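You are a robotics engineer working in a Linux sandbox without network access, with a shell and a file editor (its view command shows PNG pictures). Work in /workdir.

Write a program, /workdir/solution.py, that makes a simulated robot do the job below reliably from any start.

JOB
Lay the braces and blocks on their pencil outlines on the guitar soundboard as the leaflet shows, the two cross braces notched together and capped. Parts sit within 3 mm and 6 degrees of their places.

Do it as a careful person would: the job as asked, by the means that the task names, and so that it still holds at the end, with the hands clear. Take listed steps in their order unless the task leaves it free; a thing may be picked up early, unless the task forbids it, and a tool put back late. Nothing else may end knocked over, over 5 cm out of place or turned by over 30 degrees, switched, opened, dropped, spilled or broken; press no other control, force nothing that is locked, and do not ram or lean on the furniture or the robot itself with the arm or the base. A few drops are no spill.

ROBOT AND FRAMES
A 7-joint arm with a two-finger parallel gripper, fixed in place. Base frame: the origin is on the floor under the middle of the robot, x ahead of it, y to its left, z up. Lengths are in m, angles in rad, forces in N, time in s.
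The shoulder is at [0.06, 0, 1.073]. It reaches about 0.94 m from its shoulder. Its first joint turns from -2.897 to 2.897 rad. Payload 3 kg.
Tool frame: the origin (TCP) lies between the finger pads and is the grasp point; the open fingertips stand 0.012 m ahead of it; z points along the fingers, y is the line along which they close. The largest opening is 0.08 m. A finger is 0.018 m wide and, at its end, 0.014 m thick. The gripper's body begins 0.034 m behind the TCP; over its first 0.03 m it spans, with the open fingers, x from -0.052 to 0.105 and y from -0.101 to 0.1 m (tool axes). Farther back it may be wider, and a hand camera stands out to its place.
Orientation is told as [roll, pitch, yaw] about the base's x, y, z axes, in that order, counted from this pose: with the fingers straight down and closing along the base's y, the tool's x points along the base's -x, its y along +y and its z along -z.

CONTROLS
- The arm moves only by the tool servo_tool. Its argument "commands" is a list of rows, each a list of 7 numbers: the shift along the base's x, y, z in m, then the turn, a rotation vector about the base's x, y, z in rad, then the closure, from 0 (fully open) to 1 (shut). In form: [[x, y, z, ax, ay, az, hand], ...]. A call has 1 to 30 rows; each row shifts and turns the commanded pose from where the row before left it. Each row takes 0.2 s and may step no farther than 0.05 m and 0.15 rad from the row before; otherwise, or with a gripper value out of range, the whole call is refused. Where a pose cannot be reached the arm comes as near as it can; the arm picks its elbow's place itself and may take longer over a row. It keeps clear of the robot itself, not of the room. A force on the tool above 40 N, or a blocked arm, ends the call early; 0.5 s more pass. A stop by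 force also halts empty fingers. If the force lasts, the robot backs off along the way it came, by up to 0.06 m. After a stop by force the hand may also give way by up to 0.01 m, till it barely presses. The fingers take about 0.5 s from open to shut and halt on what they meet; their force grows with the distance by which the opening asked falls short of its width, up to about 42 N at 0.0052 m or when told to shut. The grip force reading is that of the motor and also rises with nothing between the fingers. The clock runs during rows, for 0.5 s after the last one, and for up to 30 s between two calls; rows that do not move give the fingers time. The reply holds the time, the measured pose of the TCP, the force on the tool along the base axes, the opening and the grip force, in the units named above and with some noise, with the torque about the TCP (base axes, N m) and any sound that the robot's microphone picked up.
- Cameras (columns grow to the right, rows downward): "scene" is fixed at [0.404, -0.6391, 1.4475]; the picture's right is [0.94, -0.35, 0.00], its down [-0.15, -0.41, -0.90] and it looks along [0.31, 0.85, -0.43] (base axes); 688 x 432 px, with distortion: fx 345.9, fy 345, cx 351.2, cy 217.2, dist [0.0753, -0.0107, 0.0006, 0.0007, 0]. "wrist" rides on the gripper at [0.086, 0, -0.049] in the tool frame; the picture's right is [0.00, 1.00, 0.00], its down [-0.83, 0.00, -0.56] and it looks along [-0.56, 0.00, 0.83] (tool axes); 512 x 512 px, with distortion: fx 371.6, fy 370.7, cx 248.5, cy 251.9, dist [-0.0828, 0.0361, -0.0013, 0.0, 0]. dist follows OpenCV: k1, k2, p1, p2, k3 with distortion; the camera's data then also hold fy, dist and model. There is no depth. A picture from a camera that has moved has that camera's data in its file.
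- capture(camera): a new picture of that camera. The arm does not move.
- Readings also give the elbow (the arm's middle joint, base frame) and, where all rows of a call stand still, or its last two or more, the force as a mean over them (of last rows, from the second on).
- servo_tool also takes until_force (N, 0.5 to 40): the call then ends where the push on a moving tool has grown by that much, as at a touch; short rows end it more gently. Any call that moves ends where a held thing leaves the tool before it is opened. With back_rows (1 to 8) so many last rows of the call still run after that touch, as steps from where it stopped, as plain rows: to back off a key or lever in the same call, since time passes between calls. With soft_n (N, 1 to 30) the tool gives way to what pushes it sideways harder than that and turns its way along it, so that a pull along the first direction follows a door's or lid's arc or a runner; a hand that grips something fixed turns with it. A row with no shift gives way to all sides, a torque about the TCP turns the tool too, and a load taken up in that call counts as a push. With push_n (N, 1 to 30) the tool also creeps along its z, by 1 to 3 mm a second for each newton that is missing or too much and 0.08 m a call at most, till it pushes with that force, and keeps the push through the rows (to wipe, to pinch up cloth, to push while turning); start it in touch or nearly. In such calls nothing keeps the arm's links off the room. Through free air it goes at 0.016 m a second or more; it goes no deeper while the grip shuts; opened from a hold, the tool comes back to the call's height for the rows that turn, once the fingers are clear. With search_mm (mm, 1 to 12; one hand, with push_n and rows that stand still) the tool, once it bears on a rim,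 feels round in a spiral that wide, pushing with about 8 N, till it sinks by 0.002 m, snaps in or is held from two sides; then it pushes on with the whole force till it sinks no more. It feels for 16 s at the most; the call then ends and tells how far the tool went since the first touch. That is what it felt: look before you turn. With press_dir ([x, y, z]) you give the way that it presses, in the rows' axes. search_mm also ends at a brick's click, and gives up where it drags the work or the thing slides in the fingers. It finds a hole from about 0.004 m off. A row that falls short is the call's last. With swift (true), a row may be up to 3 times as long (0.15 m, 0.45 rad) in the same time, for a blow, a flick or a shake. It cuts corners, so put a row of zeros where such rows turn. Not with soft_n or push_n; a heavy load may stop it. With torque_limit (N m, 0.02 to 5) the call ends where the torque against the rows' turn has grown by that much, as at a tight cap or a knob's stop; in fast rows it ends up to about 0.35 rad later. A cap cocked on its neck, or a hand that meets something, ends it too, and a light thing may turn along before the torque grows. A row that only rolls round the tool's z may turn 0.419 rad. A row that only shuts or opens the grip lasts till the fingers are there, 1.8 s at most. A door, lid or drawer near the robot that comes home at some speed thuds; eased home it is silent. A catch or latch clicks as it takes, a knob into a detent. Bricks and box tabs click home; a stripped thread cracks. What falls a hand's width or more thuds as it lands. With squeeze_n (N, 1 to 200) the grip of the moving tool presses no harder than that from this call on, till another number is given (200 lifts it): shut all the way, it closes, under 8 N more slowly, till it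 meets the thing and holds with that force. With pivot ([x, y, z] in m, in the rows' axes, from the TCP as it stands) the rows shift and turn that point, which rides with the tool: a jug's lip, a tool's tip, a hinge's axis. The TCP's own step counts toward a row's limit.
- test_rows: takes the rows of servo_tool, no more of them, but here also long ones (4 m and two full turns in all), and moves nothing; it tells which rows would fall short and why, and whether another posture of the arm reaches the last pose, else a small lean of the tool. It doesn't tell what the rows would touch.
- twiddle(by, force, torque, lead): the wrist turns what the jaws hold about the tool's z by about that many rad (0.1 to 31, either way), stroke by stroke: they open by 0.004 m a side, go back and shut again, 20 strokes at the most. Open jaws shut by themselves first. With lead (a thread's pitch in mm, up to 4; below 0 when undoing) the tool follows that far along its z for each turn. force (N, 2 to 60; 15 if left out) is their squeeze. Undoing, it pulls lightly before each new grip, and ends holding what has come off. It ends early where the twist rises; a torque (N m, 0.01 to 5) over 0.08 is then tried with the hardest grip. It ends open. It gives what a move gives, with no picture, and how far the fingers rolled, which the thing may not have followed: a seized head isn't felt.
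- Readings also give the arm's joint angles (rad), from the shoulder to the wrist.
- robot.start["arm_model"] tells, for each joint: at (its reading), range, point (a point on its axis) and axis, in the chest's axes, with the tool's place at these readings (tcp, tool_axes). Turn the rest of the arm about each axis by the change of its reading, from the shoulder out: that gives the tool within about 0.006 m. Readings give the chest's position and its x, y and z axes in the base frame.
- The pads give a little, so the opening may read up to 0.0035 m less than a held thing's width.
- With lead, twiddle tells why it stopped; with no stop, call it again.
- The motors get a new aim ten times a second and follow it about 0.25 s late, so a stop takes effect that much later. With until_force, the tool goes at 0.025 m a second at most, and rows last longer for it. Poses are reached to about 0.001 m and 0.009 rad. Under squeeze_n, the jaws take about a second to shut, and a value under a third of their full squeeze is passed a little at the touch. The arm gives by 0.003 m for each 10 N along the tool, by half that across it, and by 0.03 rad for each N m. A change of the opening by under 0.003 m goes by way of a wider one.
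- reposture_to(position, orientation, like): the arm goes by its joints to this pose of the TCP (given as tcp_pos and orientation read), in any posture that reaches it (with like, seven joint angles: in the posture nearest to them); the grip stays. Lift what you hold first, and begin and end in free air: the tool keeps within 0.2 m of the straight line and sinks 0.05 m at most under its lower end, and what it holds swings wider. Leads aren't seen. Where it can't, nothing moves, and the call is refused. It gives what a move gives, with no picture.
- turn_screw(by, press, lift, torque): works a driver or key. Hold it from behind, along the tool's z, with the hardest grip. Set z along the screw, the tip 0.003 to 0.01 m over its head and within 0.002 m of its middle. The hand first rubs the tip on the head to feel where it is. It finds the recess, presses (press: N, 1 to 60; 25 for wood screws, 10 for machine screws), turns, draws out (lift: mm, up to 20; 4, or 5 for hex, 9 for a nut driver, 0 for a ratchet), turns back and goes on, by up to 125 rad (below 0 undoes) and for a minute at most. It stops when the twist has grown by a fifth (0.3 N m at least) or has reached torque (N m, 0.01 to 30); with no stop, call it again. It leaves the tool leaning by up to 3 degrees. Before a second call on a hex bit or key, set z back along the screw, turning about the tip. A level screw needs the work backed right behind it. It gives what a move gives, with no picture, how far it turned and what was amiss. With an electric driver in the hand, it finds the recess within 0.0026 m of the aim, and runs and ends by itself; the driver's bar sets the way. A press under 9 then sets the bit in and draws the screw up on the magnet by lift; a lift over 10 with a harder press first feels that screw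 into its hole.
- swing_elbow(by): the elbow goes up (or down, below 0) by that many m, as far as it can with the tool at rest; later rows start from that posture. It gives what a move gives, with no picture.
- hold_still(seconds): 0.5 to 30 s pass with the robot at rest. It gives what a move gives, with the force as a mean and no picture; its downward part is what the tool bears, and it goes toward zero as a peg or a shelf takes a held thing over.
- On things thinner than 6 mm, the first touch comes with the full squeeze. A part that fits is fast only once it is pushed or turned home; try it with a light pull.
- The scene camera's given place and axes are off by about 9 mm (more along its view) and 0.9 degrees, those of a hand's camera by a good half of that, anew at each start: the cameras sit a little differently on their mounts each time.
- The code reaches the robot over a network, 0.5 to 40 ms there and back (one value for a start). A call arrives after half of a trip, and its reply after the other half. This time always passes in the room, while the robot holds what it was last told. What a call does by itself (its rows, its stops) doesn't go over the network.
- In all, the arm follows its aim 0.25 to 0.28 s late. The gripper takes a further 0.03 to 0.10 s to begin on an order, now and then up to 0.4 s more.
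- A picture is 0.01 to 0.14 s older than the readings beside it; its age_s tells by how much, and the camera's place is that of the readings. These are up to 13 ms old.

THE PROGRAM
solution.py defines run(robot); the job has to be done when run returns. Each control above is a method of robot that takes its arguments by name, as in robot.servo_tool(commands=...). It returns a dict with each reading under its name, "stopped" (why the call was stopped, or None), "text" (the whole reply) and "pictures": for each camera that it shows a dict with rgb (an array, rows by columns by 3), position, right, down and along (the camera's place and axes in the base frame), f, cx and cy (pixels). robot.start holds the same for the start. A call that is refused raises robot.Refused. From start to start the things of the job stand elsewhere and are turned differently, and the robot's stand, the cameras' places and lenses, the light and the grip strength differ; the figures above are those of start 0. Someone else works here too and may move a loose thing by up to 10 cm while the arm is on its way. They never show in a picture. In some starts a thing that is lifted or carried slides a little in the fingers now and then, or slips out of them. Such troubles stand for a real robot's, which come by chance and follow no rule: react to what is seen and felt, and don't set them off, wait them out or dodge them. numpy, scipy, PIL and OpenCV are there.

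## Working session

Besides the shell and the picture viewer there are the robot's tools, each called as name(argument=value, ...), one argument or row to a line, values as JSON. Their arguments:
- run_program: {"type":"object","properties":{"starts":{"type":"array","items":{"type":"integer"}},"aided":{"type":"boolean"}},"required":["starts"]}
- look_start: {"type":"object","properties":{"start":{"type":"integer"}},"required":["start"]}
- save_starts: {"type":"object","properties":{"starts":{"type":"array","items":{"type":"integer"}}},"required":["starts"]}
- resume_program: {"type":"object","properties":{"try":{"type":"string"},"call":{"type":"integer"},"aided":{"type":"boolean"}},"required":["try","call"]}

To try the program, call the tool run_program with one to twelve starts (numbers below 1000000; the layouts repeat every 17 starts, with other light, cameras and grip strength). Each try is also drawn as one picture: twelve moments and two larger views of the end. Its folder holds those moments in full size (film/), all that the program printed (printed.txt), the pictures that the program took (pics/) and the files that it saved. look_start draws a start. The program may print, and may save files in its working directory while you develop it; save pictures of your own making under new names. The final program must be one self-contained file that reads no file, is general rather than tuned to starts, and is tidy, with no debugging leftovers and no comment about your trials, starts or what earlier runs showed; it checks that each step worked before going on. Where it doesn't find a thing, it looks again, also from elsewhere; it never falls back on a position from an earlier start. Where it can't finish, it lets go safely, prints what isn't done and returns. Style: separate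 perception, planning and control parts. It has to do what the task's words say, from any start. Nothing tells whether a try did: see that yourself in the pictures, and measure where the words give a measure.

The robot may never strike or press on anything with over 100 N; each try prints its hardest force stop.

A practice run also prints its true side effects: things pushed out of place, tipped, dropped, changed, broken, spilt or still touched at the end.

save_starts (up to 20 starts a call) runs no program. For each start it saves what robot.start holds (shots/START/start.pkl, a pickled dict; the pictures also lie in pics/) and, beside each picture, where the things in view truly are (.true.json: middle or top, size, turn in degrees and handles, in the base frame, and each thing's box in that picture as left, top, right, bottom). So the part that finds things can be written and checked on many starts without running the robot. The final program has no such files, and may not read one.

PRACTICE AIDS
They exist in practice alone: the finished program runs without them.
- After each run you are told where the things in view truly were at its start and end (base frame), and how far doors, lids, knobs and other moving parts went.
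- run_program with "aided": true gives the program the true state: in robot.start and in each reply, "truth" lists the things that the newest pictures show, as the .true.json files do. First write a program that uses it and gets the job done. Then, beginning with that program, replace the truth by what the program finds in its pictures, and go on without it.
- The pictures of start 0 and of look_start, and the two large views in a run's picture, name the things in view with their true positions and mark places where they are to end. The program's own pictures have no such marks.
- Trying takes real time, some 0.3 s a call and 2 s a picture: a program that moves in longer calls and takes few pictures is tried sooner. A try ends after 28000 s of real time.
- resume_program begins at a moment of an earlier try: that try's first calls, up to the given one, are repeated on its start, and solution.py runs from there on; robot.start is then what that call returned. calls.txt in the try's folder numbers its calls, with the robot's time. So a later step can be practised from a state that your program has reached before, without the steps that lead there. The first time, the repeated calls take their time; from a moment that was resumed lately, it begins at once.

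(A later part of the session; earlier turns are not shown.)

View /workdir/v/a.png

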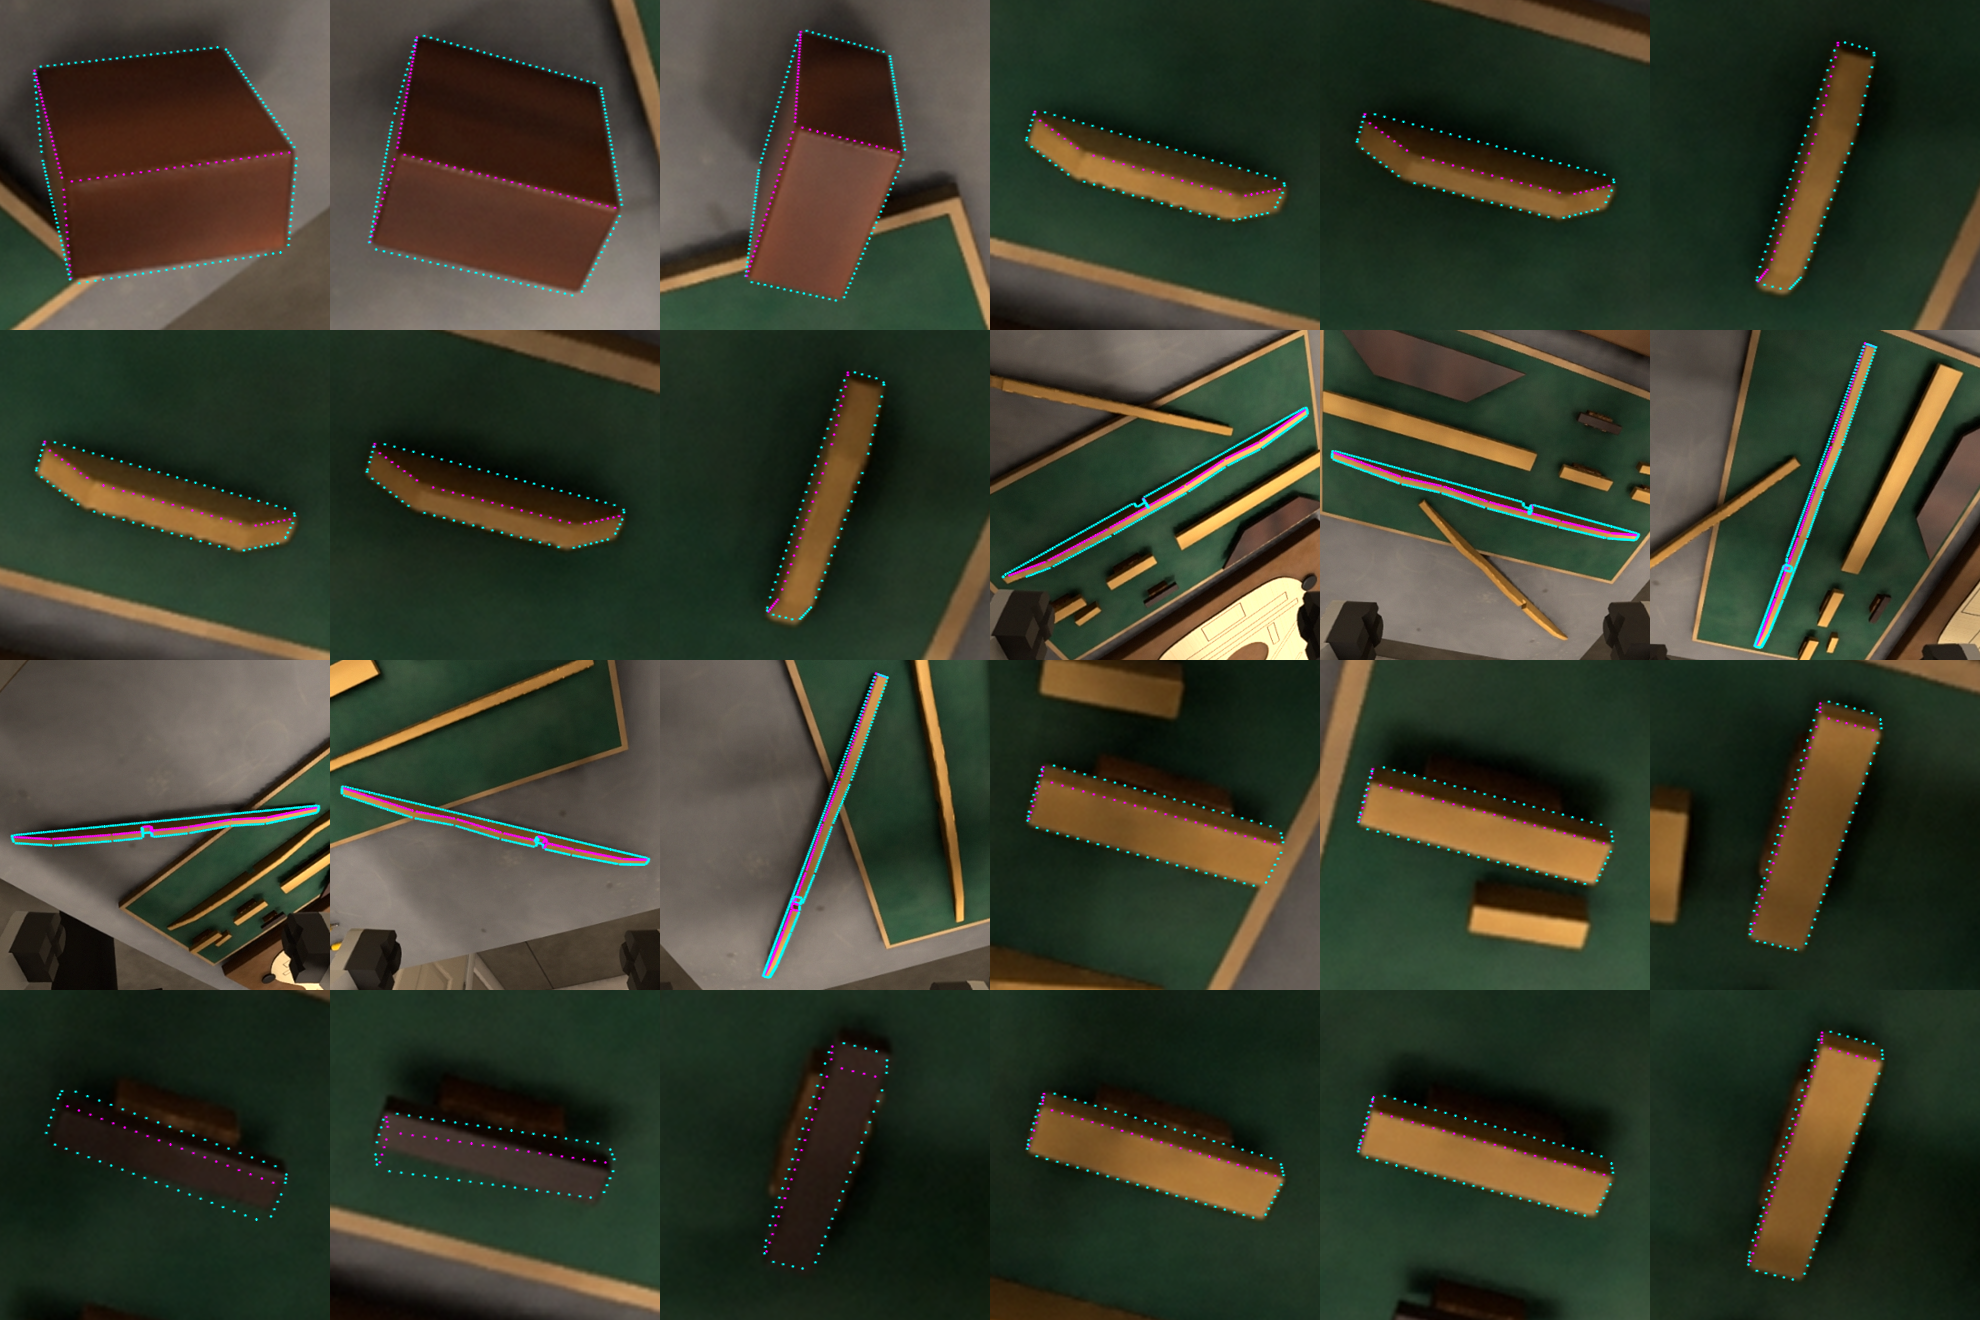

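```bash
cd /workdir && wc -l src/*.py dev/*.py && cat src/00_head.py src/10_drawing.py
```

```text
  112 src/00_head.py
  139 src/10_drawing.py
  224 src/20_camera.py
  255 src/30_parts.py
   80 src/40_bench.py
   90 src/50_reach.py
  146 src/55_room.py
   89 src/60_control.py
   63 src/70_job.py
   33 dev/base0.py
   17 dev/cl.py
   26 dev/cls.py
   28 dev/col.py
   20 dev/col2.py
   21 dev/det.py
   83 dev/drawfit.py
   15 dev/drawfit2.py
   29 dev/fix.py
    9 dev/lf.py
   28 dev/lib.py
    7 dev/mk.py
   13 dev/mont.py
   24 dev/prof.py
    7 dev/sv.py
    7 dev/t.py
   11 dev/t_collect.py
    9 dev/t_rec.py
   29 dev/t_settle.py
   18 dev/u.py
 1632 total
"""Lay the braces and blocks on their pencil outlines on a guitar soundboard.

The program has four parts: the job's drawing, perception, planning and control; the
job at the end strings them together in the leaflet's order.  Lengths are in m and angles
in rad unless a table says otherwise.  Poses are 4 x 4 matrices in the robot's base frame.
The board frame has its origin on the soundboard's face where the cross braces meet,
y toward the neck and z up.
"""
import functools
import itertools
from dataclasses import dataclass

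import cv2
import numpy as np
from scipy import ndimage
from scipy.spatial.transform import Rotation

MM = 0.001
UP = np.array([0.0, 0.0, 1.0])


# ======================================================================================
# Geometry
# ======================================================================================

def frame(position=(0, 0, 0), axes=None):
    pose = np.eye(4)
    pose[:3, 3] = position
    if axes is not None:
        pose[:3, :3] = axes
    return pose


def shift(x=0.0, y=0.0, z=0.0):
    return frame((x, y, z))


def turn(x=0.0, y=0.0, z=0.0):
    """The pose that turns by this rotation vector."""
    return frame(axes=cv2.Rodrigues(np.array([x, y, z], float))[0])


def twist(step):
    """The pose for a shift and a rotation vector, given as six numbers."""
    return shift(*step[:3]) @ turn(*step[3:6])


def inverse(pose):
    return frame(-pose[:3, :3].T @ pose[:3, 3], pose[:3, :3].T)


def apply(pose, points):
    return np.asarray(points, float) @ pose[:3, :3].T + pose[:3, 3]


def rotation_vector(axes):
    return Rotation.from_matrix(axes[:3, :3]).as_rotvec()


def wrap(angle):
    return (angle + np.pi) % (2 * np.pi) - np.pi


def unit(vectors):
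    return vectors / np.maximum(np.linalg.norm(vectors, axis=-1, keepdims=True), 1e-12)


def at_height(points, z):
    points = np.asarray(points, float)
    return np.concatenate([points, np.full(points.shape[:-1] + (1,), z)], axis=-1)


def rectangle(length, width, x=0.0, y=0.0):
    return np.array([(1, 1), (-1, 1), (-1, -1), (1, -1)]) * (length / 2, width / 2) + (x, y)


def circle(radius, x=0.0, y=0.0):
    angles = np.linspace(0, 2 * np.pi, 32, endpoint=False)
    return np.c_[x + radius * np.cos(angles), y + radius * np.sin(angles)]


def along_outline(polygon, spacing):
    """Evenly spaced points on a closed polygon, and its direction at each."""
    points, directions = [], []
    for a, b in zip(polygon, np.roll(polygon, -1, axis=0)):
        count = max(1, int(np.linalg.norm(b - a) / spacing))
        points.append(a + np.outer((np.arange(count) + 0.5) / count, b - a))
        directions.append(np.tile(unit(b - a), (count, 1)))
    return np.vstack(points), np.vstack(directions)


def fill(image, polygon, value):
    """Paint a polygon that is given in (column, row) pixels."""
    corners = np.round(np.clip(polygon, -1e5, 1e5) * 16).astype(np.int32)
    cv2.fillPoly(image, [corners], value, shift=4)


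def robust_fit(residuals, guess, prior, scale, rounds=4):
    """Gauss-Newton with Cauchy weights; prior is each number's spread about zero."""
    values = np.array(guess, float)
    for _ in range(rounds):
        errors = residuals(values)
        slopes = np.array([(residuals(values + 1e-6 * e) - errors) / 1e-6
                           for e in np.eye(len(values))]).T
        spread = max(scale, 2 * np.median(np.abs(errors)))
        weights = 1 / (spread ** 2 + errors ** 2)
        stiffness = 1 / np.square(prior)
        values -= np.linalg.solve(slopes.T @ (slopes * weights[:, None]) + np.diag(stiffness),
                                  slopes.T @ (weights * errors) + stiffness * values)
    return values


# ======================================================================================
# The job's drawing: the parts, their places and the things that they lie among
# ======================================================================================

QUARTER_TURNS = sorted(np.round(Rotation.create_group("O").as_matrix()), key=lambda m: (-m[2, 2], -m[0, 0]))


class Shape:
    """A part's body: a side profile (x, z, in mm) of one width, or a flat plan (x, y).

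    Its origin is in the middle of the face that goes on the soundboard.  Twins are the turns
    that leave the body as it is; stances are the ways in which it can rest, long side along x.
    """

    def __init__(self, name, wood, profile, depth, flat=False):
        self.name, self.wood = name, wood
        self.tone = "spruce" if wood == "spruce" else "dark"
        profile = np.array(profile, float) * MM
        depth *= MM
        count = len(profile)
        if flat:
            ends = [at_height(profile, z) for z in (0, depth)]
        else:
            ends = [at_height(profile, y)[:, [0, 2, 1]] for y in (depth / 2, -depth / 2)]
        self.corners = np.vstack(ends)
        self.size = np.ptp(self.corners, axis=0)
        self.middle = np.array([0, 0, self.size[2] / 2])
        ring = list(range(count))
        self.faces = [ring[::-1], [count + i for i in ring]]
        self.faces += [[i, (i + 1) % count, (i + 1) % count + count, i + count] for i in ring]
        self.normals = unit(np.array([
            np.cross(self.corners[f], np.roll(self.corners[f], -1, axis=0)).sum(axis=0)
            for f in self.faces]))
        self.footprint = profile if flat else rectangle(*self.size[:2])
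        sides = {edge: number for number, face in enumerate(self.faces)
                 for edge in zip(face, np.roll(face, -1))}
        self.edges = np.array([(*edge, number, sides[edge[::-1]]) for edge, number in sides.items()])
        self.twins = [twin for twin in (self.turned(axes) for axes in QUARTER_TURNS)
                      if self.distance(twin, np.eye(4)) < 0.1 * MM]
        self.stances = []
        for axes in QUARTER_TURNS:
            stance = self.turned(axes)
            spans = np.abs(axes) @ self.size
            if (spans[0] >= spans[1] and spans[2] < 5 * spans[1]
                    and all(self.distance(stance, other) > 0.1 * MM for other in self.stances)):
                self.stances.append(stance)

    @functools.cache
    def skin(self, spacing):
        """Points all over the body's surface."""
        points = []
        for face, normal in zip(self.faces, self.normals):
            corners = self.corners[face]
            along = unit(corners[1] - corners[0])
            axes = frame(corners[0], np.array([along, np.cross(normal, along), normal]).T)
            outline = apply(inverse(axes), corners)[:, :2]
            grid = Grid(axes, *zip(outline.min(axis=0), outline.max(axis=0)), spacing)
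            inside = np.zeros(grid.shape, np.uint8)
            grid.paint(inside, outline, 1)
            points += [grid.points()[inside > 0], along_outline(corners, spacing)[0]]
        return np.vstack(points)

    def turned(self, axes):
        return shift(*self.middle) @ frame(axes=axes) @ shift(*-self.middle)

    def distance(self, pose, other):
        """How far the body's corners in one pose are from the nearest ones in the other."""
        gaps = apply(pose, self.corners)[:, None] - apply(other, self.corners)
        return np.linalg.norm(gaps, axis=2).min(axis=1).max()


def box(name, wood, length, width, height):
    return Shape(name, wood, rectangle(length, height, y=height / 2), width)


def tapered(name, length, width, height):
    end, shoulder = length / 2, 0.3 * length
    return Shape(name, "spruce", [(-end, 0), (end, 0), (end, 2.5), (shoulder, height),
                                  (-shoulder, height), (-end, 2.5)], width)


def cross_brace(name, notch_up):
    near, far = NOTCH_AT / MM - 4.2, NOTCH_AT / MM + 4.2
    under = [] if notch_up else [(near, 0), (near, 7.7), (far, 7.7), (far, 0)]
    over = [(far, 15), (far, 7.3), (near, 7.3), (near, 15)] if notch_up else []
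    return Shape(name, "spruce", [(-150, 0), *under, (150, 0), (150, 2.5), (87, 12.8), (52, 9.8),
                                  (10, 15), *over, (-60, 15), (-113, 12.5), (-150, 2.5)], 7)


NOTCH_AT = -28 * MM
PLATE = Shape("bridge plate", "rosewood", [(-69, -16), (69, -16), (33.8, 16), (-33.8, 16)], 4, True)
FLAT = box("wide flat brace", "spruce", 168, 16, 5)
STRIP = box("soundhole strip", "spruce", 46, 10, 6)
SHORT = box("short soundhole block", "spruce", 24, 7, 9)
LOWER = cross_brace("lower cross brace", notch_up=True)
UPPER = cross_brace("upper cross brace", notch_up=False)
CAP = box("lap cap", "rosewood", 36, 7, 5)
THICK = tapered("thick upper bar", 194, 10, 16)
TONE = tapered("long tone bar", 204, 6, 12)
FINGER = tapered("finger brace", 50, 6, 10)
NECK = box("neck block", "mahogany", 52, 28, 56)
TAIL = box("tail block", "mahogany", 56, 16, 56)

# In the leaflet's order: shape, x, y, z in mm and turn in degrees, in the board frame.
PLACES = [(shape, shift(x * MM, y * MM, z * MM) @ turn(z=np.radians(angle)))
          for shape, x, y, z, angle in [
    (FLAT, 0, 146, 0, 0), (PLATE, 0, -54, 0, 0),
    (SHORT, 0, 25.6, 0, 0), (STRIP, 52, 90, 0, 90), (STRIP, -52, 90, 0, 90),
    (LOWER, 20.81, -18.74, 0, -42),
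    (UPPER, -20.81, -18.74, 0, -138),
    (CAP, 0, 0, 15, -42),
    (THICK, 0, 123, 0, 0),
    (TONE, 11, -114.9, 0, -12.3), (TONE, -17, -148, 0, -15),
    (FINGER, 98, -46.5, 0, 48), (FINGER, 66.85, -18.35, 0, 48),
    (FINGER, -66.85, -18.35, 0, -48), (FINGER, -98, -46.5, 0, -48),
    (NECK, 0, 174, 0, 0), (TAIL, 0, -195, 0, 0)]]

HALF_SOUNDBOARD = np.array([
    (0, -209), (53, -205), (74, -200), (99, -190), (120, -175), (132, -160), (142, -140),
    (146, -115), (145, -90), (137, -60), (124, -30), (106, 0), (98, 20), (95, 40), (98, 60),
    (107, 90), (112, 115), (109, 140), (103, 160), (91, 175), (77, 185), (57, 190)]) * MM
SOUNDBOARD = np.vstack([HALF_SOUNDBOARD, [(0, 0.1925)], HALF_SOUNDBOARD[:0:-1] * (-1, 1)])
SOUNDHOLE = circle(0.0385, y=0.070)
WORKBOARD = rectangle(0.315, 0.442, y=-0.009)
CLAMPS = [circle(0.012, side * x, y) for side in (1, -1) for x, y in ((0.1165, 0.14), (0.1105, -0.191))]
MAT_SIZE = np.array([0.329, 0.199])
LEAFLET_WIDTH, LEAFLET_DEPTH, LEAFLET_HEIGHT, LEAFLET_SLOPE = 0.415, 0.3, 0.29, 1.8

# Heights over the soundboard's face, and that face's usual height as a first guess.
BENCH_Z, MAT_Z, RISER_Z, WORKBOARD_Z, CLAMP_Z, TRAY_Z = -0.024, -0.012, -0.004, -0.003, 0.007, 0.011
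USUAL_HEIGHT = 0.76

# The robot: tool axes with the fingers down, the hand camera's usual seat, and the shoulder.
FINGERS_DOWN = frame(axes=np.diag([-1.0, 1.0, -1.0]))
CAMERA_SEAT = shift(0.086, 0, -0.049) @ turn(y=-0.598) @ turn(z=np.pi / 2)
SHOULDER = np.array([0.06, 0.0, 1.073])
FINGERTIP, FULL_OPENING = 0.012, 0.08
```

```bash
cd /workdir && cat src/20_camera.py src/40_bench.py
```

```text
# ======================================================================================
# Perception: cameras, and where the soundboard lies
# ======================================================================================

class View:
    """One picture, with the camera's pose and the tool's pose at the time."""

    def __init__(self, picture, tool=None, opening=None):
        self.rgb = np.asarray(picture["rgb"], np.float32)
        self.told = frame(picture["position"],
                          np.array([picture["right"], picture["down"], picture["along"]]).T)
        self.pose, self.tool, self.opening = self.told, tool, opening
        self.focal = np.array([picture["f"], picture.get("fy", picture["f"])])
        self.centre = np.array([picture["cx"], picture["cy"]])
        self.lens = np.array(picture.get("dist", np.zeros(5)), float)
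        self.matrix = np.vstack([np.c_[np.diag(self.focal), self.centre], (0, 0, 1)])
        self.clear = np.ones(self.rgb.shape[:2], np.uint8)
        self.smooth, self.masks = cv2.GaussianBlur(self.rgb, (0, 0), 0.6), {}
        if tool is not None:
            self.mask_fingers()

    def project(self, points, pose=None):
        """Pixels (column, row) of these points; what the lens can't see goes far outside."""
        pose = self.pose if pose is None else pose
        local = (np.asarray(points, float) - pose[:3, 3]) @ pose[:3, :3]
        depth = np.maximum(local[..., 2], 1e-3)
        x, y = local[..., 0] / depth, local[..., 1] / depth
        r2 = np.minimum(x * x + y * y, 2.0)
        k1, k2, p1, p2, k3 = self.lens
        radial = 1 + r2 * (k1 + r2 * (k2 + r2 * k3))
        near = r2 < 2.0
        return np.stack([x * radial + near * (2 * p1 * x * y + p2 * (r2 + 2 * x * x)),
                         y * radial + near * (p1 * (r2 + 2 * y * y) + 2 * p2 * x * y)],
                        axis=-1) * self.focal + self.centre

    def mask_fingers(self):
        for side in (1, -1):
            inner = self.opening / 2 - 0.0005
            sections = ((0.013, 0, 0.0155), (-0.012, 0, 0.017), (-0.045, 0.002, 0.03))
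            for pair in zip(sections, sections[1:]):
                corners = [(x, side * (inner + y), z) for z, *ys in pair for y in ys
                           for x in (-0.0115, 0.0115)]
                pixels = self.project(apply(self.tool, corners)).astype(np.float32)
                fill(self.clear, cv2.convexHull(pixels)[:, 0], 0)

    def shows(self, pixels):
        return sample(self.clear, pixels, cv2.INTER_NEAREST, cv2.BORDER_CONSTANT) > 0

    def brightness(self):
        return np.log(self.smooth.sum(axis=2) + 10)

    def sort_colours(self, reference):
        """Soft masks of the materials, by their colours beside that of the soundboard."""
        red, green, blue = np.moveaxis(np.log((self.smooth + 3) / (reference + 3), dtype=np.float32), 2, 0)
        redness, warmth = red - green, green - blue
        felt = ramp(redness, -0.25, -0.4) * ramp(warmth, -0.25, -0.15)
        pale = (np.abs(redness) < 0.05) & (np.abs(warmth) < 0.06) & (green > -0.7)
        backdrop = np.zeros_like(felt)
        for patch in hulls(opened(felt > 0.5, 3), 1500) + hulls(opened(pale, 9), 1500):
            fill(backdrop, patch, 1)
        reddish = ramp(redness - np.minimum(0.7 * warmth + 0.13, 0.28), -0.01, 0.07) * ramp(redness, -0.02, 0.04)
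        greyish = backdrop * ramp(redness, -0.38, -0.2) * ramp(warmth + 0.15 * redness, -0.06, -0.11)
        not_red, not_yellow = (1 - cv2.dilate(opened(vivid & (green > -2.4), 2), np.ones((9, 9), np.uint8))
                            for vivid in (redness > 0.68, warmth + 0.3 * green > 0.62))
        self.masks = {
            "spruce": (ramp(warmth + 0.25 * np.minimum(green + 0.35, 0), 0.13, 0.23) * ramp(redness, -0.2, -0.05)
                       * ramp(redness - 0.2 * warmth, 0.24, 0.18) * ramp(green, -2.2, -1.8) * not_yellow),
            "yellow": ramp(warmth, 0.25, 0.35) * ramp(redness, -0.1, 0),
            "dark": (np.maximum(reddish, greyish) * not_red * ramp(green, -0.25, -0.4)
                     * ramp(green, -2.8, -2.4) * ramp(warmth, -0.35, -0.28)),
            "felt": felt,
            "paper": ramp(green, -0.25, -0.1) * ramp(warmth, -0.06, -0.11)}


def opened(mask, cells):
    kernel = cv2.getStructuringElement(cv2.MORPH_ELLIPSE, (cells, cells))
    return cv2.morphologyEx(mask.astype(np.uint8), cv2.MORPH_OPEN, kernel)


def hulls(mask, least_area):
    """The convex outlines (column, row) of a mask's patches, the largest first."""
    contours = cv2.findContours(mask.astype(np.uint8), cv2.RETR_EXTERNAL, cv2.CHAIN_APPROX_SIMPLE)[0]
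    outlines = sorted(map(cv2.convexHull, contours), key=cv2.contourArea, reverse=True)
    return [outline[:, 0] for outline in outlines if cv2.contourArea(outline) > least_area]


def ramp(values, zero, one):
    return np.clip((values - zero) / (one - zero), 0, 1)


def sample(image, pixels, method=cv2.INTER_LINEAR, border=cv2.BORDER_REPLICATE):
    """The image's values at an array of (column, row) positions."""
    shape = pixels.shape[:-1]
    if not pixels.size:
        return np.zeros(shape + image.shape[2:], image.dtype)
    grid = np.clip(pixels, -1e4, 1e4).astype(np.float32).reshape(shape[0], -1, 2)
    return cv2.remap(image, grid, None, method, borderMode=border).reshape(shape + image.shape[2:])


class Grid:
    """Square cells over a patch of a horizontal frame; rows go with x and columns with y."""

    def __init__(self, pose, x_range, y_range, cell):
        self.pose, self.cell = pose, cell
        self.origin = np.array([x_range[0], y_range[0]])
        self.shape = tuple(int(round((high - low) / cell)) + 1 for low, high in (x_range, y_range))

    def local(self, rows, columns):
        return np.stack([rows, columns], axis=-1) * self.cell + self.origin

    def points(self, z=0.0):
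        return apply(self.pose, at_height(self.local(*np.indices(self.shape)), z))

    def pixels(self, local):
        return ((np.asarray(local)[..., :2] - self.origin) / self.cell)[..., ::-1]

    def patches(self, mask, least_area):
        return [self.local(hull[:, 1], hull[:, 0]) for hull in hulls(mask, least_area / self.cell ** 2)]

    def paint(self, image, polygon, value):
        fill(image, self.pixels(polygon), value)


def match_soundboard(view, around, reach, angles, cell):
    """Best (score, board pose) for the pale guitar shape on its dark workboard."""
    patch = Grid(np.eye(4), *zip(WORKBOARD.min(axis=0), WORKBOARD.max(axis=0)), cell)
    template = np.zeros(patch.shape, np.float32)
    patch.paint(template, SOUNDBOARD, 1)
    patch.paint(template, SOUNDHOLE, 0)
    green = np.log(view.rgb[..., 1] + 10)
    best = (-1.0, around)
    for angle in angles:
        grid = Grid(around @ turn(z=angle), *zip(WORKBOARD.min(axis=0) - reach,
                                                 WORKBOARD.max(axis=0) + reach), cell)
        pixels = view.project(grid.points())
        image = np.where(view.shows(pixels), sample(green, pixels), np.median(green))
        scores = cv2.matchTemplate(image.astype(np.float32), template, cv2.TM_CCOEFF_NORMED)
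        scores[cv2.matchTemplate(image.astype(np.float32), template - template.mean(),
                                 cv2.TM_CCORR) < 0.05 * template.size] = -1
        row, column = np.unravel_index(scores.argmax(), scores.shape)
        if scores[row, column] > best[0]:
            best = (scores[row, column], grid.pose @ shift(row * cell - reach, column * cell - reach))
    return best


def find_soundboard(view, around, reach):
    _, rough = match_soundboard(view, around, reach, np.radians(np.arange(0, 360, 10)), 0.008)
    return match_soundboard(view, rough, 0.016, np.radians(np.arange(-8, 8.1, 1)), 0.002)


def peak_offsets(response):
    """Per row: the index of the greatest value, refined by a parabola, and whether it is inside."""
    top = response.argmax(axis=1)
    inside = (top > 0) & (top < response.shape[1] - 1)
    top = np.clip(top, 1, response.shape[1] - 2)
    before, at, after = (response[np.arange(len(top)), top + i] for i in (-1, 0, 1))
    return top + np.clip((before - after) / (2 * (before + after - 2 * at) - 1e-9), -1, 1), inside


def find_marks(view, board, polygons, reach, pencil):
    """Find pencil lines, or edges that are bright on their left, near where they should be.

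    Gives their points in the board frame, the pixels found and the directions across.
    """
    points, directions = (at_height(np.vstack(a), 0) for a in
                          zip(*(along_outline(p, 0.008) for p in polygons)))
    pixels = view.project(apply(board, points))
    along = unit(view.project(apply(board, points + MM * directions)) - pixels)
    across = along[:, ::-1] * (-1, 1)
    steps = np.arange(-reach - 2, reach + 2.01, 0.25)
    line = pixels[:, None] + across[:, None] * steps[:, None]
    brightness = view.brightness()
    values = np.mean([sample(brightness, line + along[:, None] * t, cv2.INTER_CUBIC)
                      for t in (-1.5, 0, 1.5)], axis=0)
    if pencil:
        response, least = (values[:, :-16] + values[:, 16:]) / 2 - values[:, 8:-8], 0.05
    else:
        response, least = values[:, :-16] - values[:, 16:], 0.45
    index, inside = peak_offsets(response)
    good = inside & (response.max(axis=1) > least) & view.shows(line).all(axis=1)
    return points[good], (pixels + across * (index * 0.25 - reach)[:, None])[good], across[good]


class Calibration:
    """The hand camera's true seat and the board's pose, from the pencil drawing in several views."""

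    def __init__(self, views, board):
        told = np.vstack([np.c_[v.told[:3, :3], np.eye(3)] for v in views])
        gaps = np.concatenate([v.told[:3, 3] - v.tool[:3, 3] for v in views])
        self.offset = shift(*-np.linalg.lstsq(told, gaps, rcond=None)[0][3:])
        outlines = [apply(place, at_height(shape.footprint, 0))[:, :2]
                    for shape, place in PLACES if shape is not CAP]
        edges = [SOUNDBOARD, SOUNDHOLE[::-1]]
        values = np.zeros(10)
        for polygons, reach in ((edges, 20), (edges, 6), (outlines, 2.5), (outlines, 1.5)):
            self.take(values, board, views)
            marks = [find_marks(v, self.board, polygons, reach, polygons is outlines) for v in views]

            def residuals(trial):
                self.take(trial, board, views)
                return np.concatenate([((v.project(apply(self.board, points)) - found) * across).sum(axis=1)
                                       for v, (points, found, across) in zip(views, marks)])

            values = robust_fit(residuals, values, [0.02] * 3 + [0.05] * 3 + [0.05] * 4, 0.3)
        errors = residuals(values)
        self.error, self.count = np.median(np.abs(errors)), len(errors)
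        face = Grid(self.board, (-0.08, 0.08), (-0.17, 0), 0.004).points().reshape(-1, 3)
        self.colour = np.median(np.vstack([sample(v.smooth, v.project(face))[v.shows(v.project(face))]
                                           for v in views]), axis=0)
        seats = np.array([inverse(v.tool) @ v.pose for v in views])
        self.seat = frame(seats[:, :3, 3].mean(axis=0), Rotation.from_matrix(seats[:, :3, :3]).mean().as_matrix())

    def take(self, values, board, views):
        self.correction = twist(values[:6])
        self.board = board @ shift(*values[6:9]) @ turn(z=values[9])
        for view in views:
            view.pose = self.offset @ view.told @ self.correction

    def correct(self, view):
        view.pose = self.offset @ view.told @ self.correction
        view.sort_colours(self.colour)
        return view


# ======================================================================================
# Perception: the bench that the parts lie on
# ======================================================================================

def enclosing_box(points):
    """The level pose and size of the smallest rectangle round these points, long side along x."""
    centre, size, angle = cv2.minAreaRect(np.float32(points / MM))
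    return (shift(*np.array(centre) * MM) @ turn(z=np.radians(angle + 90 * (size[1] > size[0]))),
            np.sort(size)[::-1] * MM)


def placed_outline(pose, polygon):
    return apply(pose, at_height(polygon, 0))[:, :2]


def find_leaflet(views, grid):
    """The middle of the leaflet's foot in the board frame, x toward its back; None if unseen."""
    paper = np.nan_to_num(overhead(views, grid, "paper", [BENCH_Z])[0])
    best, foot = 0.25, None
    for angle in np.radians(np.arange(-40, 40.1, 1)):
        turned = Grid(turn(z=angle), (0.05, 0.45), (-0.6, 0.6), 0.003)
        image = sample(paper, grid.pixels(turned.points()), border=cv2.BORDER_CONSTANT)
        band = cv2.blur(image, (round(LEAFLET_WIDTH / turned.cell), 3))
        scores = band[4:] - band[:-4]
        row, column = np.unravel_index(scores.argmax(), scores.shape)
        if scores[row, column] > best:
            best, foot = scores[row, column], turned.pose @ shift(*turned.local(row + 2, column))
    return foot


class Bench:
    """Heights of all that stays put (mats, workboard, tray, leaflet), in the board frame."""

    def __init__(self, board, views=()):
        self.board = board
        self.grid = Grid(board, (-0.45, 0.6), (-0.9, 0.9), 0.001)
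        self.search_grid = Grid(board, (-0.3, 0.42), (-0.78, 0.78), 0.0015)
        self.ground = np.full(self.grid.shape, BENCH_Z, np.float32)
        self.mats = []
        for polygon, z in [(WORKBOARD, WORKBOARD_Z), (SOUNDBOARD, 0), (SOUNDHOLE, WORKBOARD_Z),
                           *((clamp, CLAMP_Z) for clamp in CLAMPS)]:
            self.grid.paint(self.ground, polygon, z)
        if views:
            self.add_mats(views)
            self.add_tray(views)
            self.add_leaflet(views)

    def add_mats(self, views):
        felt = overhead(views, self.search_grid, "felt", [MAT_Z])[0] > 0.5
        felt = cv2.morphologyEx(opened(felt, 5), cv2.MORPH_CLOSE, np.ones((19, 19)))
        self.mats = [enclosing_box(patch)[0] for patch in self.search_grid.patches(felt, 0.03)]
        for mat in self.mats:
            self.grid.paint(self.ground, placed_outline(mat, rectangle(*MAT_SIZE)), MAT_Z)

    def add_tray(self, views):
        yellow = overhead(views, self.search_grid, "yellow", [TRAY_Z - 0.003])[0] > 0.6
        for patch in self.search_grid.patches(opened(yellow, 25), 0.005):
            pose, size = enclosing_box(patch)
            self.grid.paint(self.ground, placed_outline(pose, rectangle(*size + 0.004)), TRAY_Z)

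    def add_leaflet(self, views):
        self.leaflet = find_leaflet(views, self.search_grid)
        if self.leaflet is not None:
            for back in np.arange(-0.004, LEAFLET_HEIGHT / LEAFLET_SLOPE, 0.002):
                slab = rectangle(LEAFLET_DEPTH - back, LEAFLET_WIDTH + 0.02, x=(LEAFLET_DEPTH + back) / 2)
                self.grid.paint(self.ground, placed_outline(self.leaflet, slab), BENCH_Z + LEAFLET_SLOPE * (back + 0.008))

    def add_riser(self, part):
        """Enter the block under a part that was found raised over a mat."""
        pose = inverse(self.board) @ part.pose
        if pose[2, 2] > 0.99 and abs(pose[2, 3] - RISER_Z) < 0.003 and self.ground_at(pose[:2, 3]) < MAT_Z + MM:
            self.grid.paint(self.ground, placed_outline(pose, part.shape.footprint * (0.58, 0.9)), RISER_Z)

    def ground_at(self, local):
        return sample(self.ground, self.grid.pixels(np.atleast_2d(local)), cv2.INTER_NEAREST).squeeze()

    def searched(self):
        """The cells of the search grid in which a part can lie."""
        cells = self.search_grid.local(*np.indices(self.search_grid.shape))
        return self.ground_at(cells) < TRAY_Z - MM
```

```bash
cd /workdir && cat src/30_parts.py
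```

```text
# ======================================================================================
# Perception: the parts
# ======================================================================================

@dataclass(eq=False)
class Part:
    shape: Shape
    pose: np.ndarray
    fit: float = 0.0        # how well the pictures bear out its outline, from 0 to 1
    seen: float = 0.0       # how many whole outlines' worth the pictures show

    @property
    def middle(self):
        return apply(self.pose, self.shape.middle)

    @property
    def corners(self):
        return apply(self.pose, self.shape.corners)

    @property
    def level(self):
        """A frame in the part's middle, with z up and x along its longest level side."""
        spans = self.pose[:2, :3] * self.shape.size
        x, y = spans[:, np.linalg.norm(spans, axis=0).argmax()]
        return shift(*self.middle) @ turn(z=np.arctan2(y, x))

    def ray_depths(self, eye, points, margin):
        """Where the rays from eye meet the part's box (1 at the points); inf where they miss."""
        start = apply(inverse(self.pose), eye) - self.shape.middle
        steps = (points - eye) @ self.pose[:3, :3] + 1e-12
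        half = np.sign(steps) * (self.shape.size / 2 + margin)
        entry, leave = ((-half - start) / steps).max(axis=1), ((half - start) / steps).min(axis=1)
        return np.where(entry < leave, entry, np.inf)

    def silhouette(self, view, image, value):
        pixels = view.project(self.corners)
        if np.abs(pixels - view.centre).max() < 1.3 * view.focal[0]:
            for face in self.shape.faces:
                fill(image, pixels[face], value)


def visible_edges(part, view, others, spacing):
    """Sample the edges of the part's faces that look toward the camera.

    Gives points, their pixels, the outward directions in the picture, whether each is on
    the outline or a crease, and how many pixels of plain face lie beside it.
    """
    shape, eye, corners = part.shape, view.pose[:3, 3], part.corners
    normals = shape.normals @ part.pose[:3, :3].T
    anchors = corners[[face[0] for face in shape.faces]]
    facing = (normals * unit(eye - anchors)).sum(axis=1)
    first, second, own, beside = shape.edges.T
    crease = facing[beside] > 0
    keep = (facing[own] > 0) & ~(crease & ((own > beside) | ((normals[own] * normals[beside]).sum(axis=1) > 0.5)))
    lengths = np.linalg.norm(corners[second] - corners[first], axis=1)
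    counts = keep * np.ceil(lengths / spacing).astype(int)
    edge = np.repeat(np.arange(len(counts)), counts)
    share = (np.arange(len(edge)) - np.repeat(np.cumsum(counts) - counts, counts) + 1) / (counts[edge] + 1)
    along = (corners[second] - corners[first])[edge]
    points, along = corners[first][edge] + share[:, None] * along, unit(along)
    pixels = view.project(points)
    outward = unit(view.project(points + 0.1 * MM * along) - pixels)[:, ::-1] * (-1, 1)
    room = np.full(len(edge), np.inf)
    for faces, counted in ((own[edge], True), (beside[edge], crease[edge])):
        inward = np.cross(normals[faces], along)
        depth = np.abs(inward @ part.pose[:3, :3]) @ shape.size
        width = np.abs(((view.project(points + 0.1 * MM * inward) - pixels) * outward).sum(axis=1))
        room = np.where(counted, np.minimum(room, width * depth / (0.1 * MM)), room)
    good = view.shows(pixels + 3 * outward) & view.shows(pixels - 3 * outward)
    for other in others:
        depths = other.ray_depths(eye, points, 0.7 * MM)
        good &= depths > (1e6 if other.shape.tone == shape.tone else 0.99)
    return points[good], pixels[good], outward[good], ~crease[edge][good], room[good]


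def measure_edges(part, view, others, reach, sharp):
    """Search the picture across the part's edges.

    Gives the points, how far out each edge was found (pixels, nan where not) and the pixels
    per metre of motion.  The plain search follows the wood's colour; the sharp one finds the
    steepest step, also along creases.
    """
    spacing = float(np.clip(part.shape.size[0] / 40, 1.2 * MM, 3 * MM))
    points, pixels, outward, outline, room = visible_edges(part, view, others, spacing)
    keep = room > 3 if sharp else outline
    points, pixels, outward, outline = points[keep], pixels[keep], outward[keep], outline[keep]
    if not len(points):
        return points, np.zeros(0), points
    steps = np.arange(-reach - 2.5, reach + 2.6, 0.5)
    line = pixels[:, None] + outward[:, None] * steps[:, None]
    wood = ndimage.uniform_filter1d(sample(view.masks[part.shape.tone], line), 3, axis=1)
    response = wood[:, 2:-8] - wood[:, 8:-2]
    least = 0.3
    if sharp:
        colours = sample(view.smooth, line, cv2.INTER_CUBIC)
        steepness = np.linalg.norm(colours[:, 4:-6] - colours[:, 6:-4], axis=2)
        gate = np.where(outline, response.max(axis=1) > least, True)
        response = steepness * gate[:, None] * np.where(outline[:, None], np.clip(response / least, 0, 1), 1)
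        least = 5.0
    else:
        response = response * (1 - 0.3 * np.abs(steps[5:-5]) / reach)
    index, inside = peak_offsets(response)
    offsets = np.where(inside & (response.max(axis=1) > least), index * 0.5 - reach, np.nan)
    slopes = np.stack([((view.project(points + 0.1 * MM * axis) - pixels) * outward).sum(axis=1)
                       for axis in np.eye(3)], axis=1) / (0.1 * MM)
    return points, offsets, slopes


FREE = np.array([0.02, 0.02, 0.02, 0.3, 0.3, 0.3])
NO_ROLL = FREE * (1, 1, 1, 1e-4, 1, 1)
RESTING = FREE * (1, 1, 1e-4, 1e-4, 1e-4, 1)


def fit_part(part, views, others, slack, reaches, sharp=False, axes=None):
    """Move the part till its edges lie on those in the pictures.

    slack tells how freely it shifts along and turns about the axes (its level frame by
    default); reaches are the search distances in pixels, one for each round.
    """
    part = Part(part.shape, part.pose)
    others = [o for o in others if np.linalg.norm(o.middle - part.middle)
              < (o.shape.size[0] + part.shape.size[0]) / 2 + 0.07]
    views = [v for v in views if v.shows(v.project(np.vstack([part.corners, part.middle]))).any()]
    pivot = part.level if axes is None else axes
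    start, values = part.pose, np.zeros(7)
    stiffness = 1 / np.square(np.r_[slack, 0.05])
    for reach in reaches:
        found = [measure_edges(part, view, others, reach, sharp) for view in views]
        if not sum(np.isfinite(offsets).sum() for _, offsets, _ in found) > 8:
            return part
        points, offsets, slopes = (np.concatenate(a) for a in zip(*found))
        good = np.isfinite(offsets)
        points, offsets = apply(inverse(pivot), points[good]), offsets[good]
        slopes = slopes[good] @ pivot[:3, :3]
        slopes = np.c_[slopes, np.cross(points - values[:3], slopes), np.ones(len(points))]
        step = -values * (np.arange(7) == 6)
        for spread in np.maximum(np.array([0.6, 0.3, 0.15]) * reach, 0.35 if sharp else 0.7):
            errors = offsets - values[6] - slopes @ step
            weights = 1 / (spread ** 2 + errors ** 2)
            step += np.linalg.solve(slopes.T @ (slopes * weights[:, None]) + np.diag(stiffness),
                                    slopes.T @ (weights * errors) - stiffness * (values + step))
        values += step
        part.pose = pivot @ twist(values[:6]) @ inverse(pivot) @ start
    return judge(part, views, others)


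def judge(part, views, others):
    """Set how well the pictures bear out the part's outline, and how much of it they show."""
    offsets = np.concatenate([measure_edges(part, view, others, 4, False)[1] for view in views] + [[]])
    if len(offsets) > 8:
        swell = np.clip(np.median(np.nan_to_num(offsets)), -0.7, 0.7)
        part.fit = np.nan_to_num(np.exp(-np.square((offsets - swell) / 1.5))).mean()
        part.seen = len(offsets) * np.clip(part.shape.size[0] / 40, 1.2 * MM, 3 * MM) / (2 * part.shape.size[:2].sum())
    return part


def overhead(views, grid, name, heights, known=()):
    """For each cell: the best share of views that show this colour at one height, and that height.

    What known parts hide counts for nothing; the share is nan where no view shows the cell.
    """
    layers = []
    for view in views:
        hidden = np.zeros_like(view.clear)
        for part in known:
            part.silhouette(view, hidden, 1)
        clear = view.clear * (1 - cv2.dilate(hidden, np.ones((5, 5), np.uint8)))
        layer = np.dstack([view.masks[name] * clear, clear]).astype(np.float32)
        layers.append(cv2.undistort(layer, view.matrix, view.lens))
    best, height = np.full(grid.shape, -1, np.float32), np.zeros(grid.shape, np.float32)
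    for z in heights:
        cells = np.array([[0, grid.cell, grid.origin[0]], [grid.cell, 0, grid.origin[1]], [0, 0, z], [0, 0, 1]])
        total = sum(cv2.warpPerspective(layer, view.matrix @ (inverse(view.pose) @ grid.pose @ cells)[:3],
                                        grid.shape[::-1], flags=cv2.INTER_LINEAR | cv2.WARP_INVERSE_MAP)
                    for view, layer in zip(views, layers))
        share = np.where(total[..., 1] > 0.9, total[..., 0] / (total[..., 1] + 0.2), -1)
        height[share > best] = z
        best = np.maximum(best, share)
    return np.where(best < 0, np.nan, best), height


def longest_bar(points):
    """The points (x, y, z) that make the longest straight bar among these."""
    best = np.zeros(len(points), bool)
    for angle in np.radians(np.arange(0, 180, 1.5)):
        across = points[:, :2] @ (-np.sin(angle), np.cos(angle))
        counts, edges = np.histogram(across, np.arange(across.min(), across.max() + 0.004, 0.002))
        band = np.abs(across - edges[np.convolve(counts, np.ones(4))[2:len(counts) + 2].argmax()] - 0.002) < 0.01
        if band.sum() > best.sum():
            best = band
    return points[best]


def guesses(shape, points, ground, lenient):
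    """Poses in which this shape could be the blob of points (in the board frame)."""
    centre = points.mean(axis=0)
    x, y = np.linalg.eigh(np.cov(points[:, :2].T))[1][:, 1]
    axes = shift(*centre[:2]) @ turn(z=np.arctan2(y, x))
    local = apply(inverse(axes), points)
    low, high = local[:, 0].min(), local[:, 0].max()
    for stance in shape.stances:
        length, width, height = np.abs(stance[:3, :3]) @ shape.size
        spare, stance = high - low - length, shift(*-shape.middle) @ stance
        if shape.wood == "mahogany":
            if -0.02 < spare < 0.05:
                for angle in np.radians(np.arange(0, 180, 30)):
                    yield axes @ shift(z=ground(centre[:2]) + height / 2) @ turn(z=angle) @ stance
            continue
        if -0.012 < spare < 0.02:
            middles = [(low + high) / 2]
        elif lenient and spare > -0.6 * length:
            middles = [low + length / 2, high - length / 2]
        else:
            continue
        rise, level = np.polyfit(local[:, 0], local[:, 2], 1) if length > 0.1 else (0, centre[2])
        for middle, angle in itertools.product(middles, (0, np.pi) if shape is PLATE else (0,)):
            yield (axes @ shift(middle, 0, level + rise * middle) @ turn(y=-np.arctan(rise))
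                   @ turn(z=angle) @ stance)


def find_parts(views, bench, wanted, known, least=0.55):
    """Find as many of the wanted shapes as the views show, apart from the known parts."""
    wanted, found, grid = list(wanted), [], bench.search_grid
    for lenient in (False, True, True):
        options = []
        for tone in {shape.tone for shape in wanted}:
            share, height = overhead(views, grid, tone, np.arange(-0.021, 0.018, 0.003), known + found)
            wood = (share > 0.68) & bench.searched()
            bridged = cv2.morphologyEx(wood.astype(np.uint8), cv2.MORPH_CLOSE, np.ones((15, 15))) > 0
            labels, count = ndimage.label(wood | bridged & np.isnan(share), np.ones((3, 3)))
            for rows, columns in ndimage.value_indices(labels * wood, ignore_value=0).values():
                points = np.c_[grid.local(rows, columns), height[rows, columns]]
                if len(points) < 15:
                    continue
                points = longest_bar(points) if tone == "spruce" else points
                for shape in {shape for shape in wanted if shape.tone == tone}:
                    slack = FREE if shape.wood == "mahogany" else NO_ROLL
                    for guess in guesses(shape, points, bench.ground_at, lenient):
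                        part = fit_part(Part(shape, grid.pose @ guess), views, known + found, slack, (10, 6, 4))
                        if part.fit > least - 0.2:
                            options.append(fit_part(part, views, known + found, slack, (4, 3)))
        for part in sorted(options, key=lambda p: -p.fit):
            if (part.fit > least and part.seen > 0.6 and part.shape in wanted
                    and not any(overlap(part, other) for other in known + found)):
                wanted.remove(part.shape)
                found.append(part)
    return found


def overlap(part, other):
    """Whether two parts claim the same room."""
    small, large = sorted((part, other), key=lambda p: p.shape.size.prod())
    spine = np.outer(np.linspace(-0.45, 0.45, 19), small.shape.size * (1, 0, 0)) + small.shape.middle
    local = apply(inverse(large.pose) @ small.pose, spine) - large.shape.middle
    return (np.abs(local) < large.shape.size / 2 + 0.001).all(axis=1).mean() > 0.3
```

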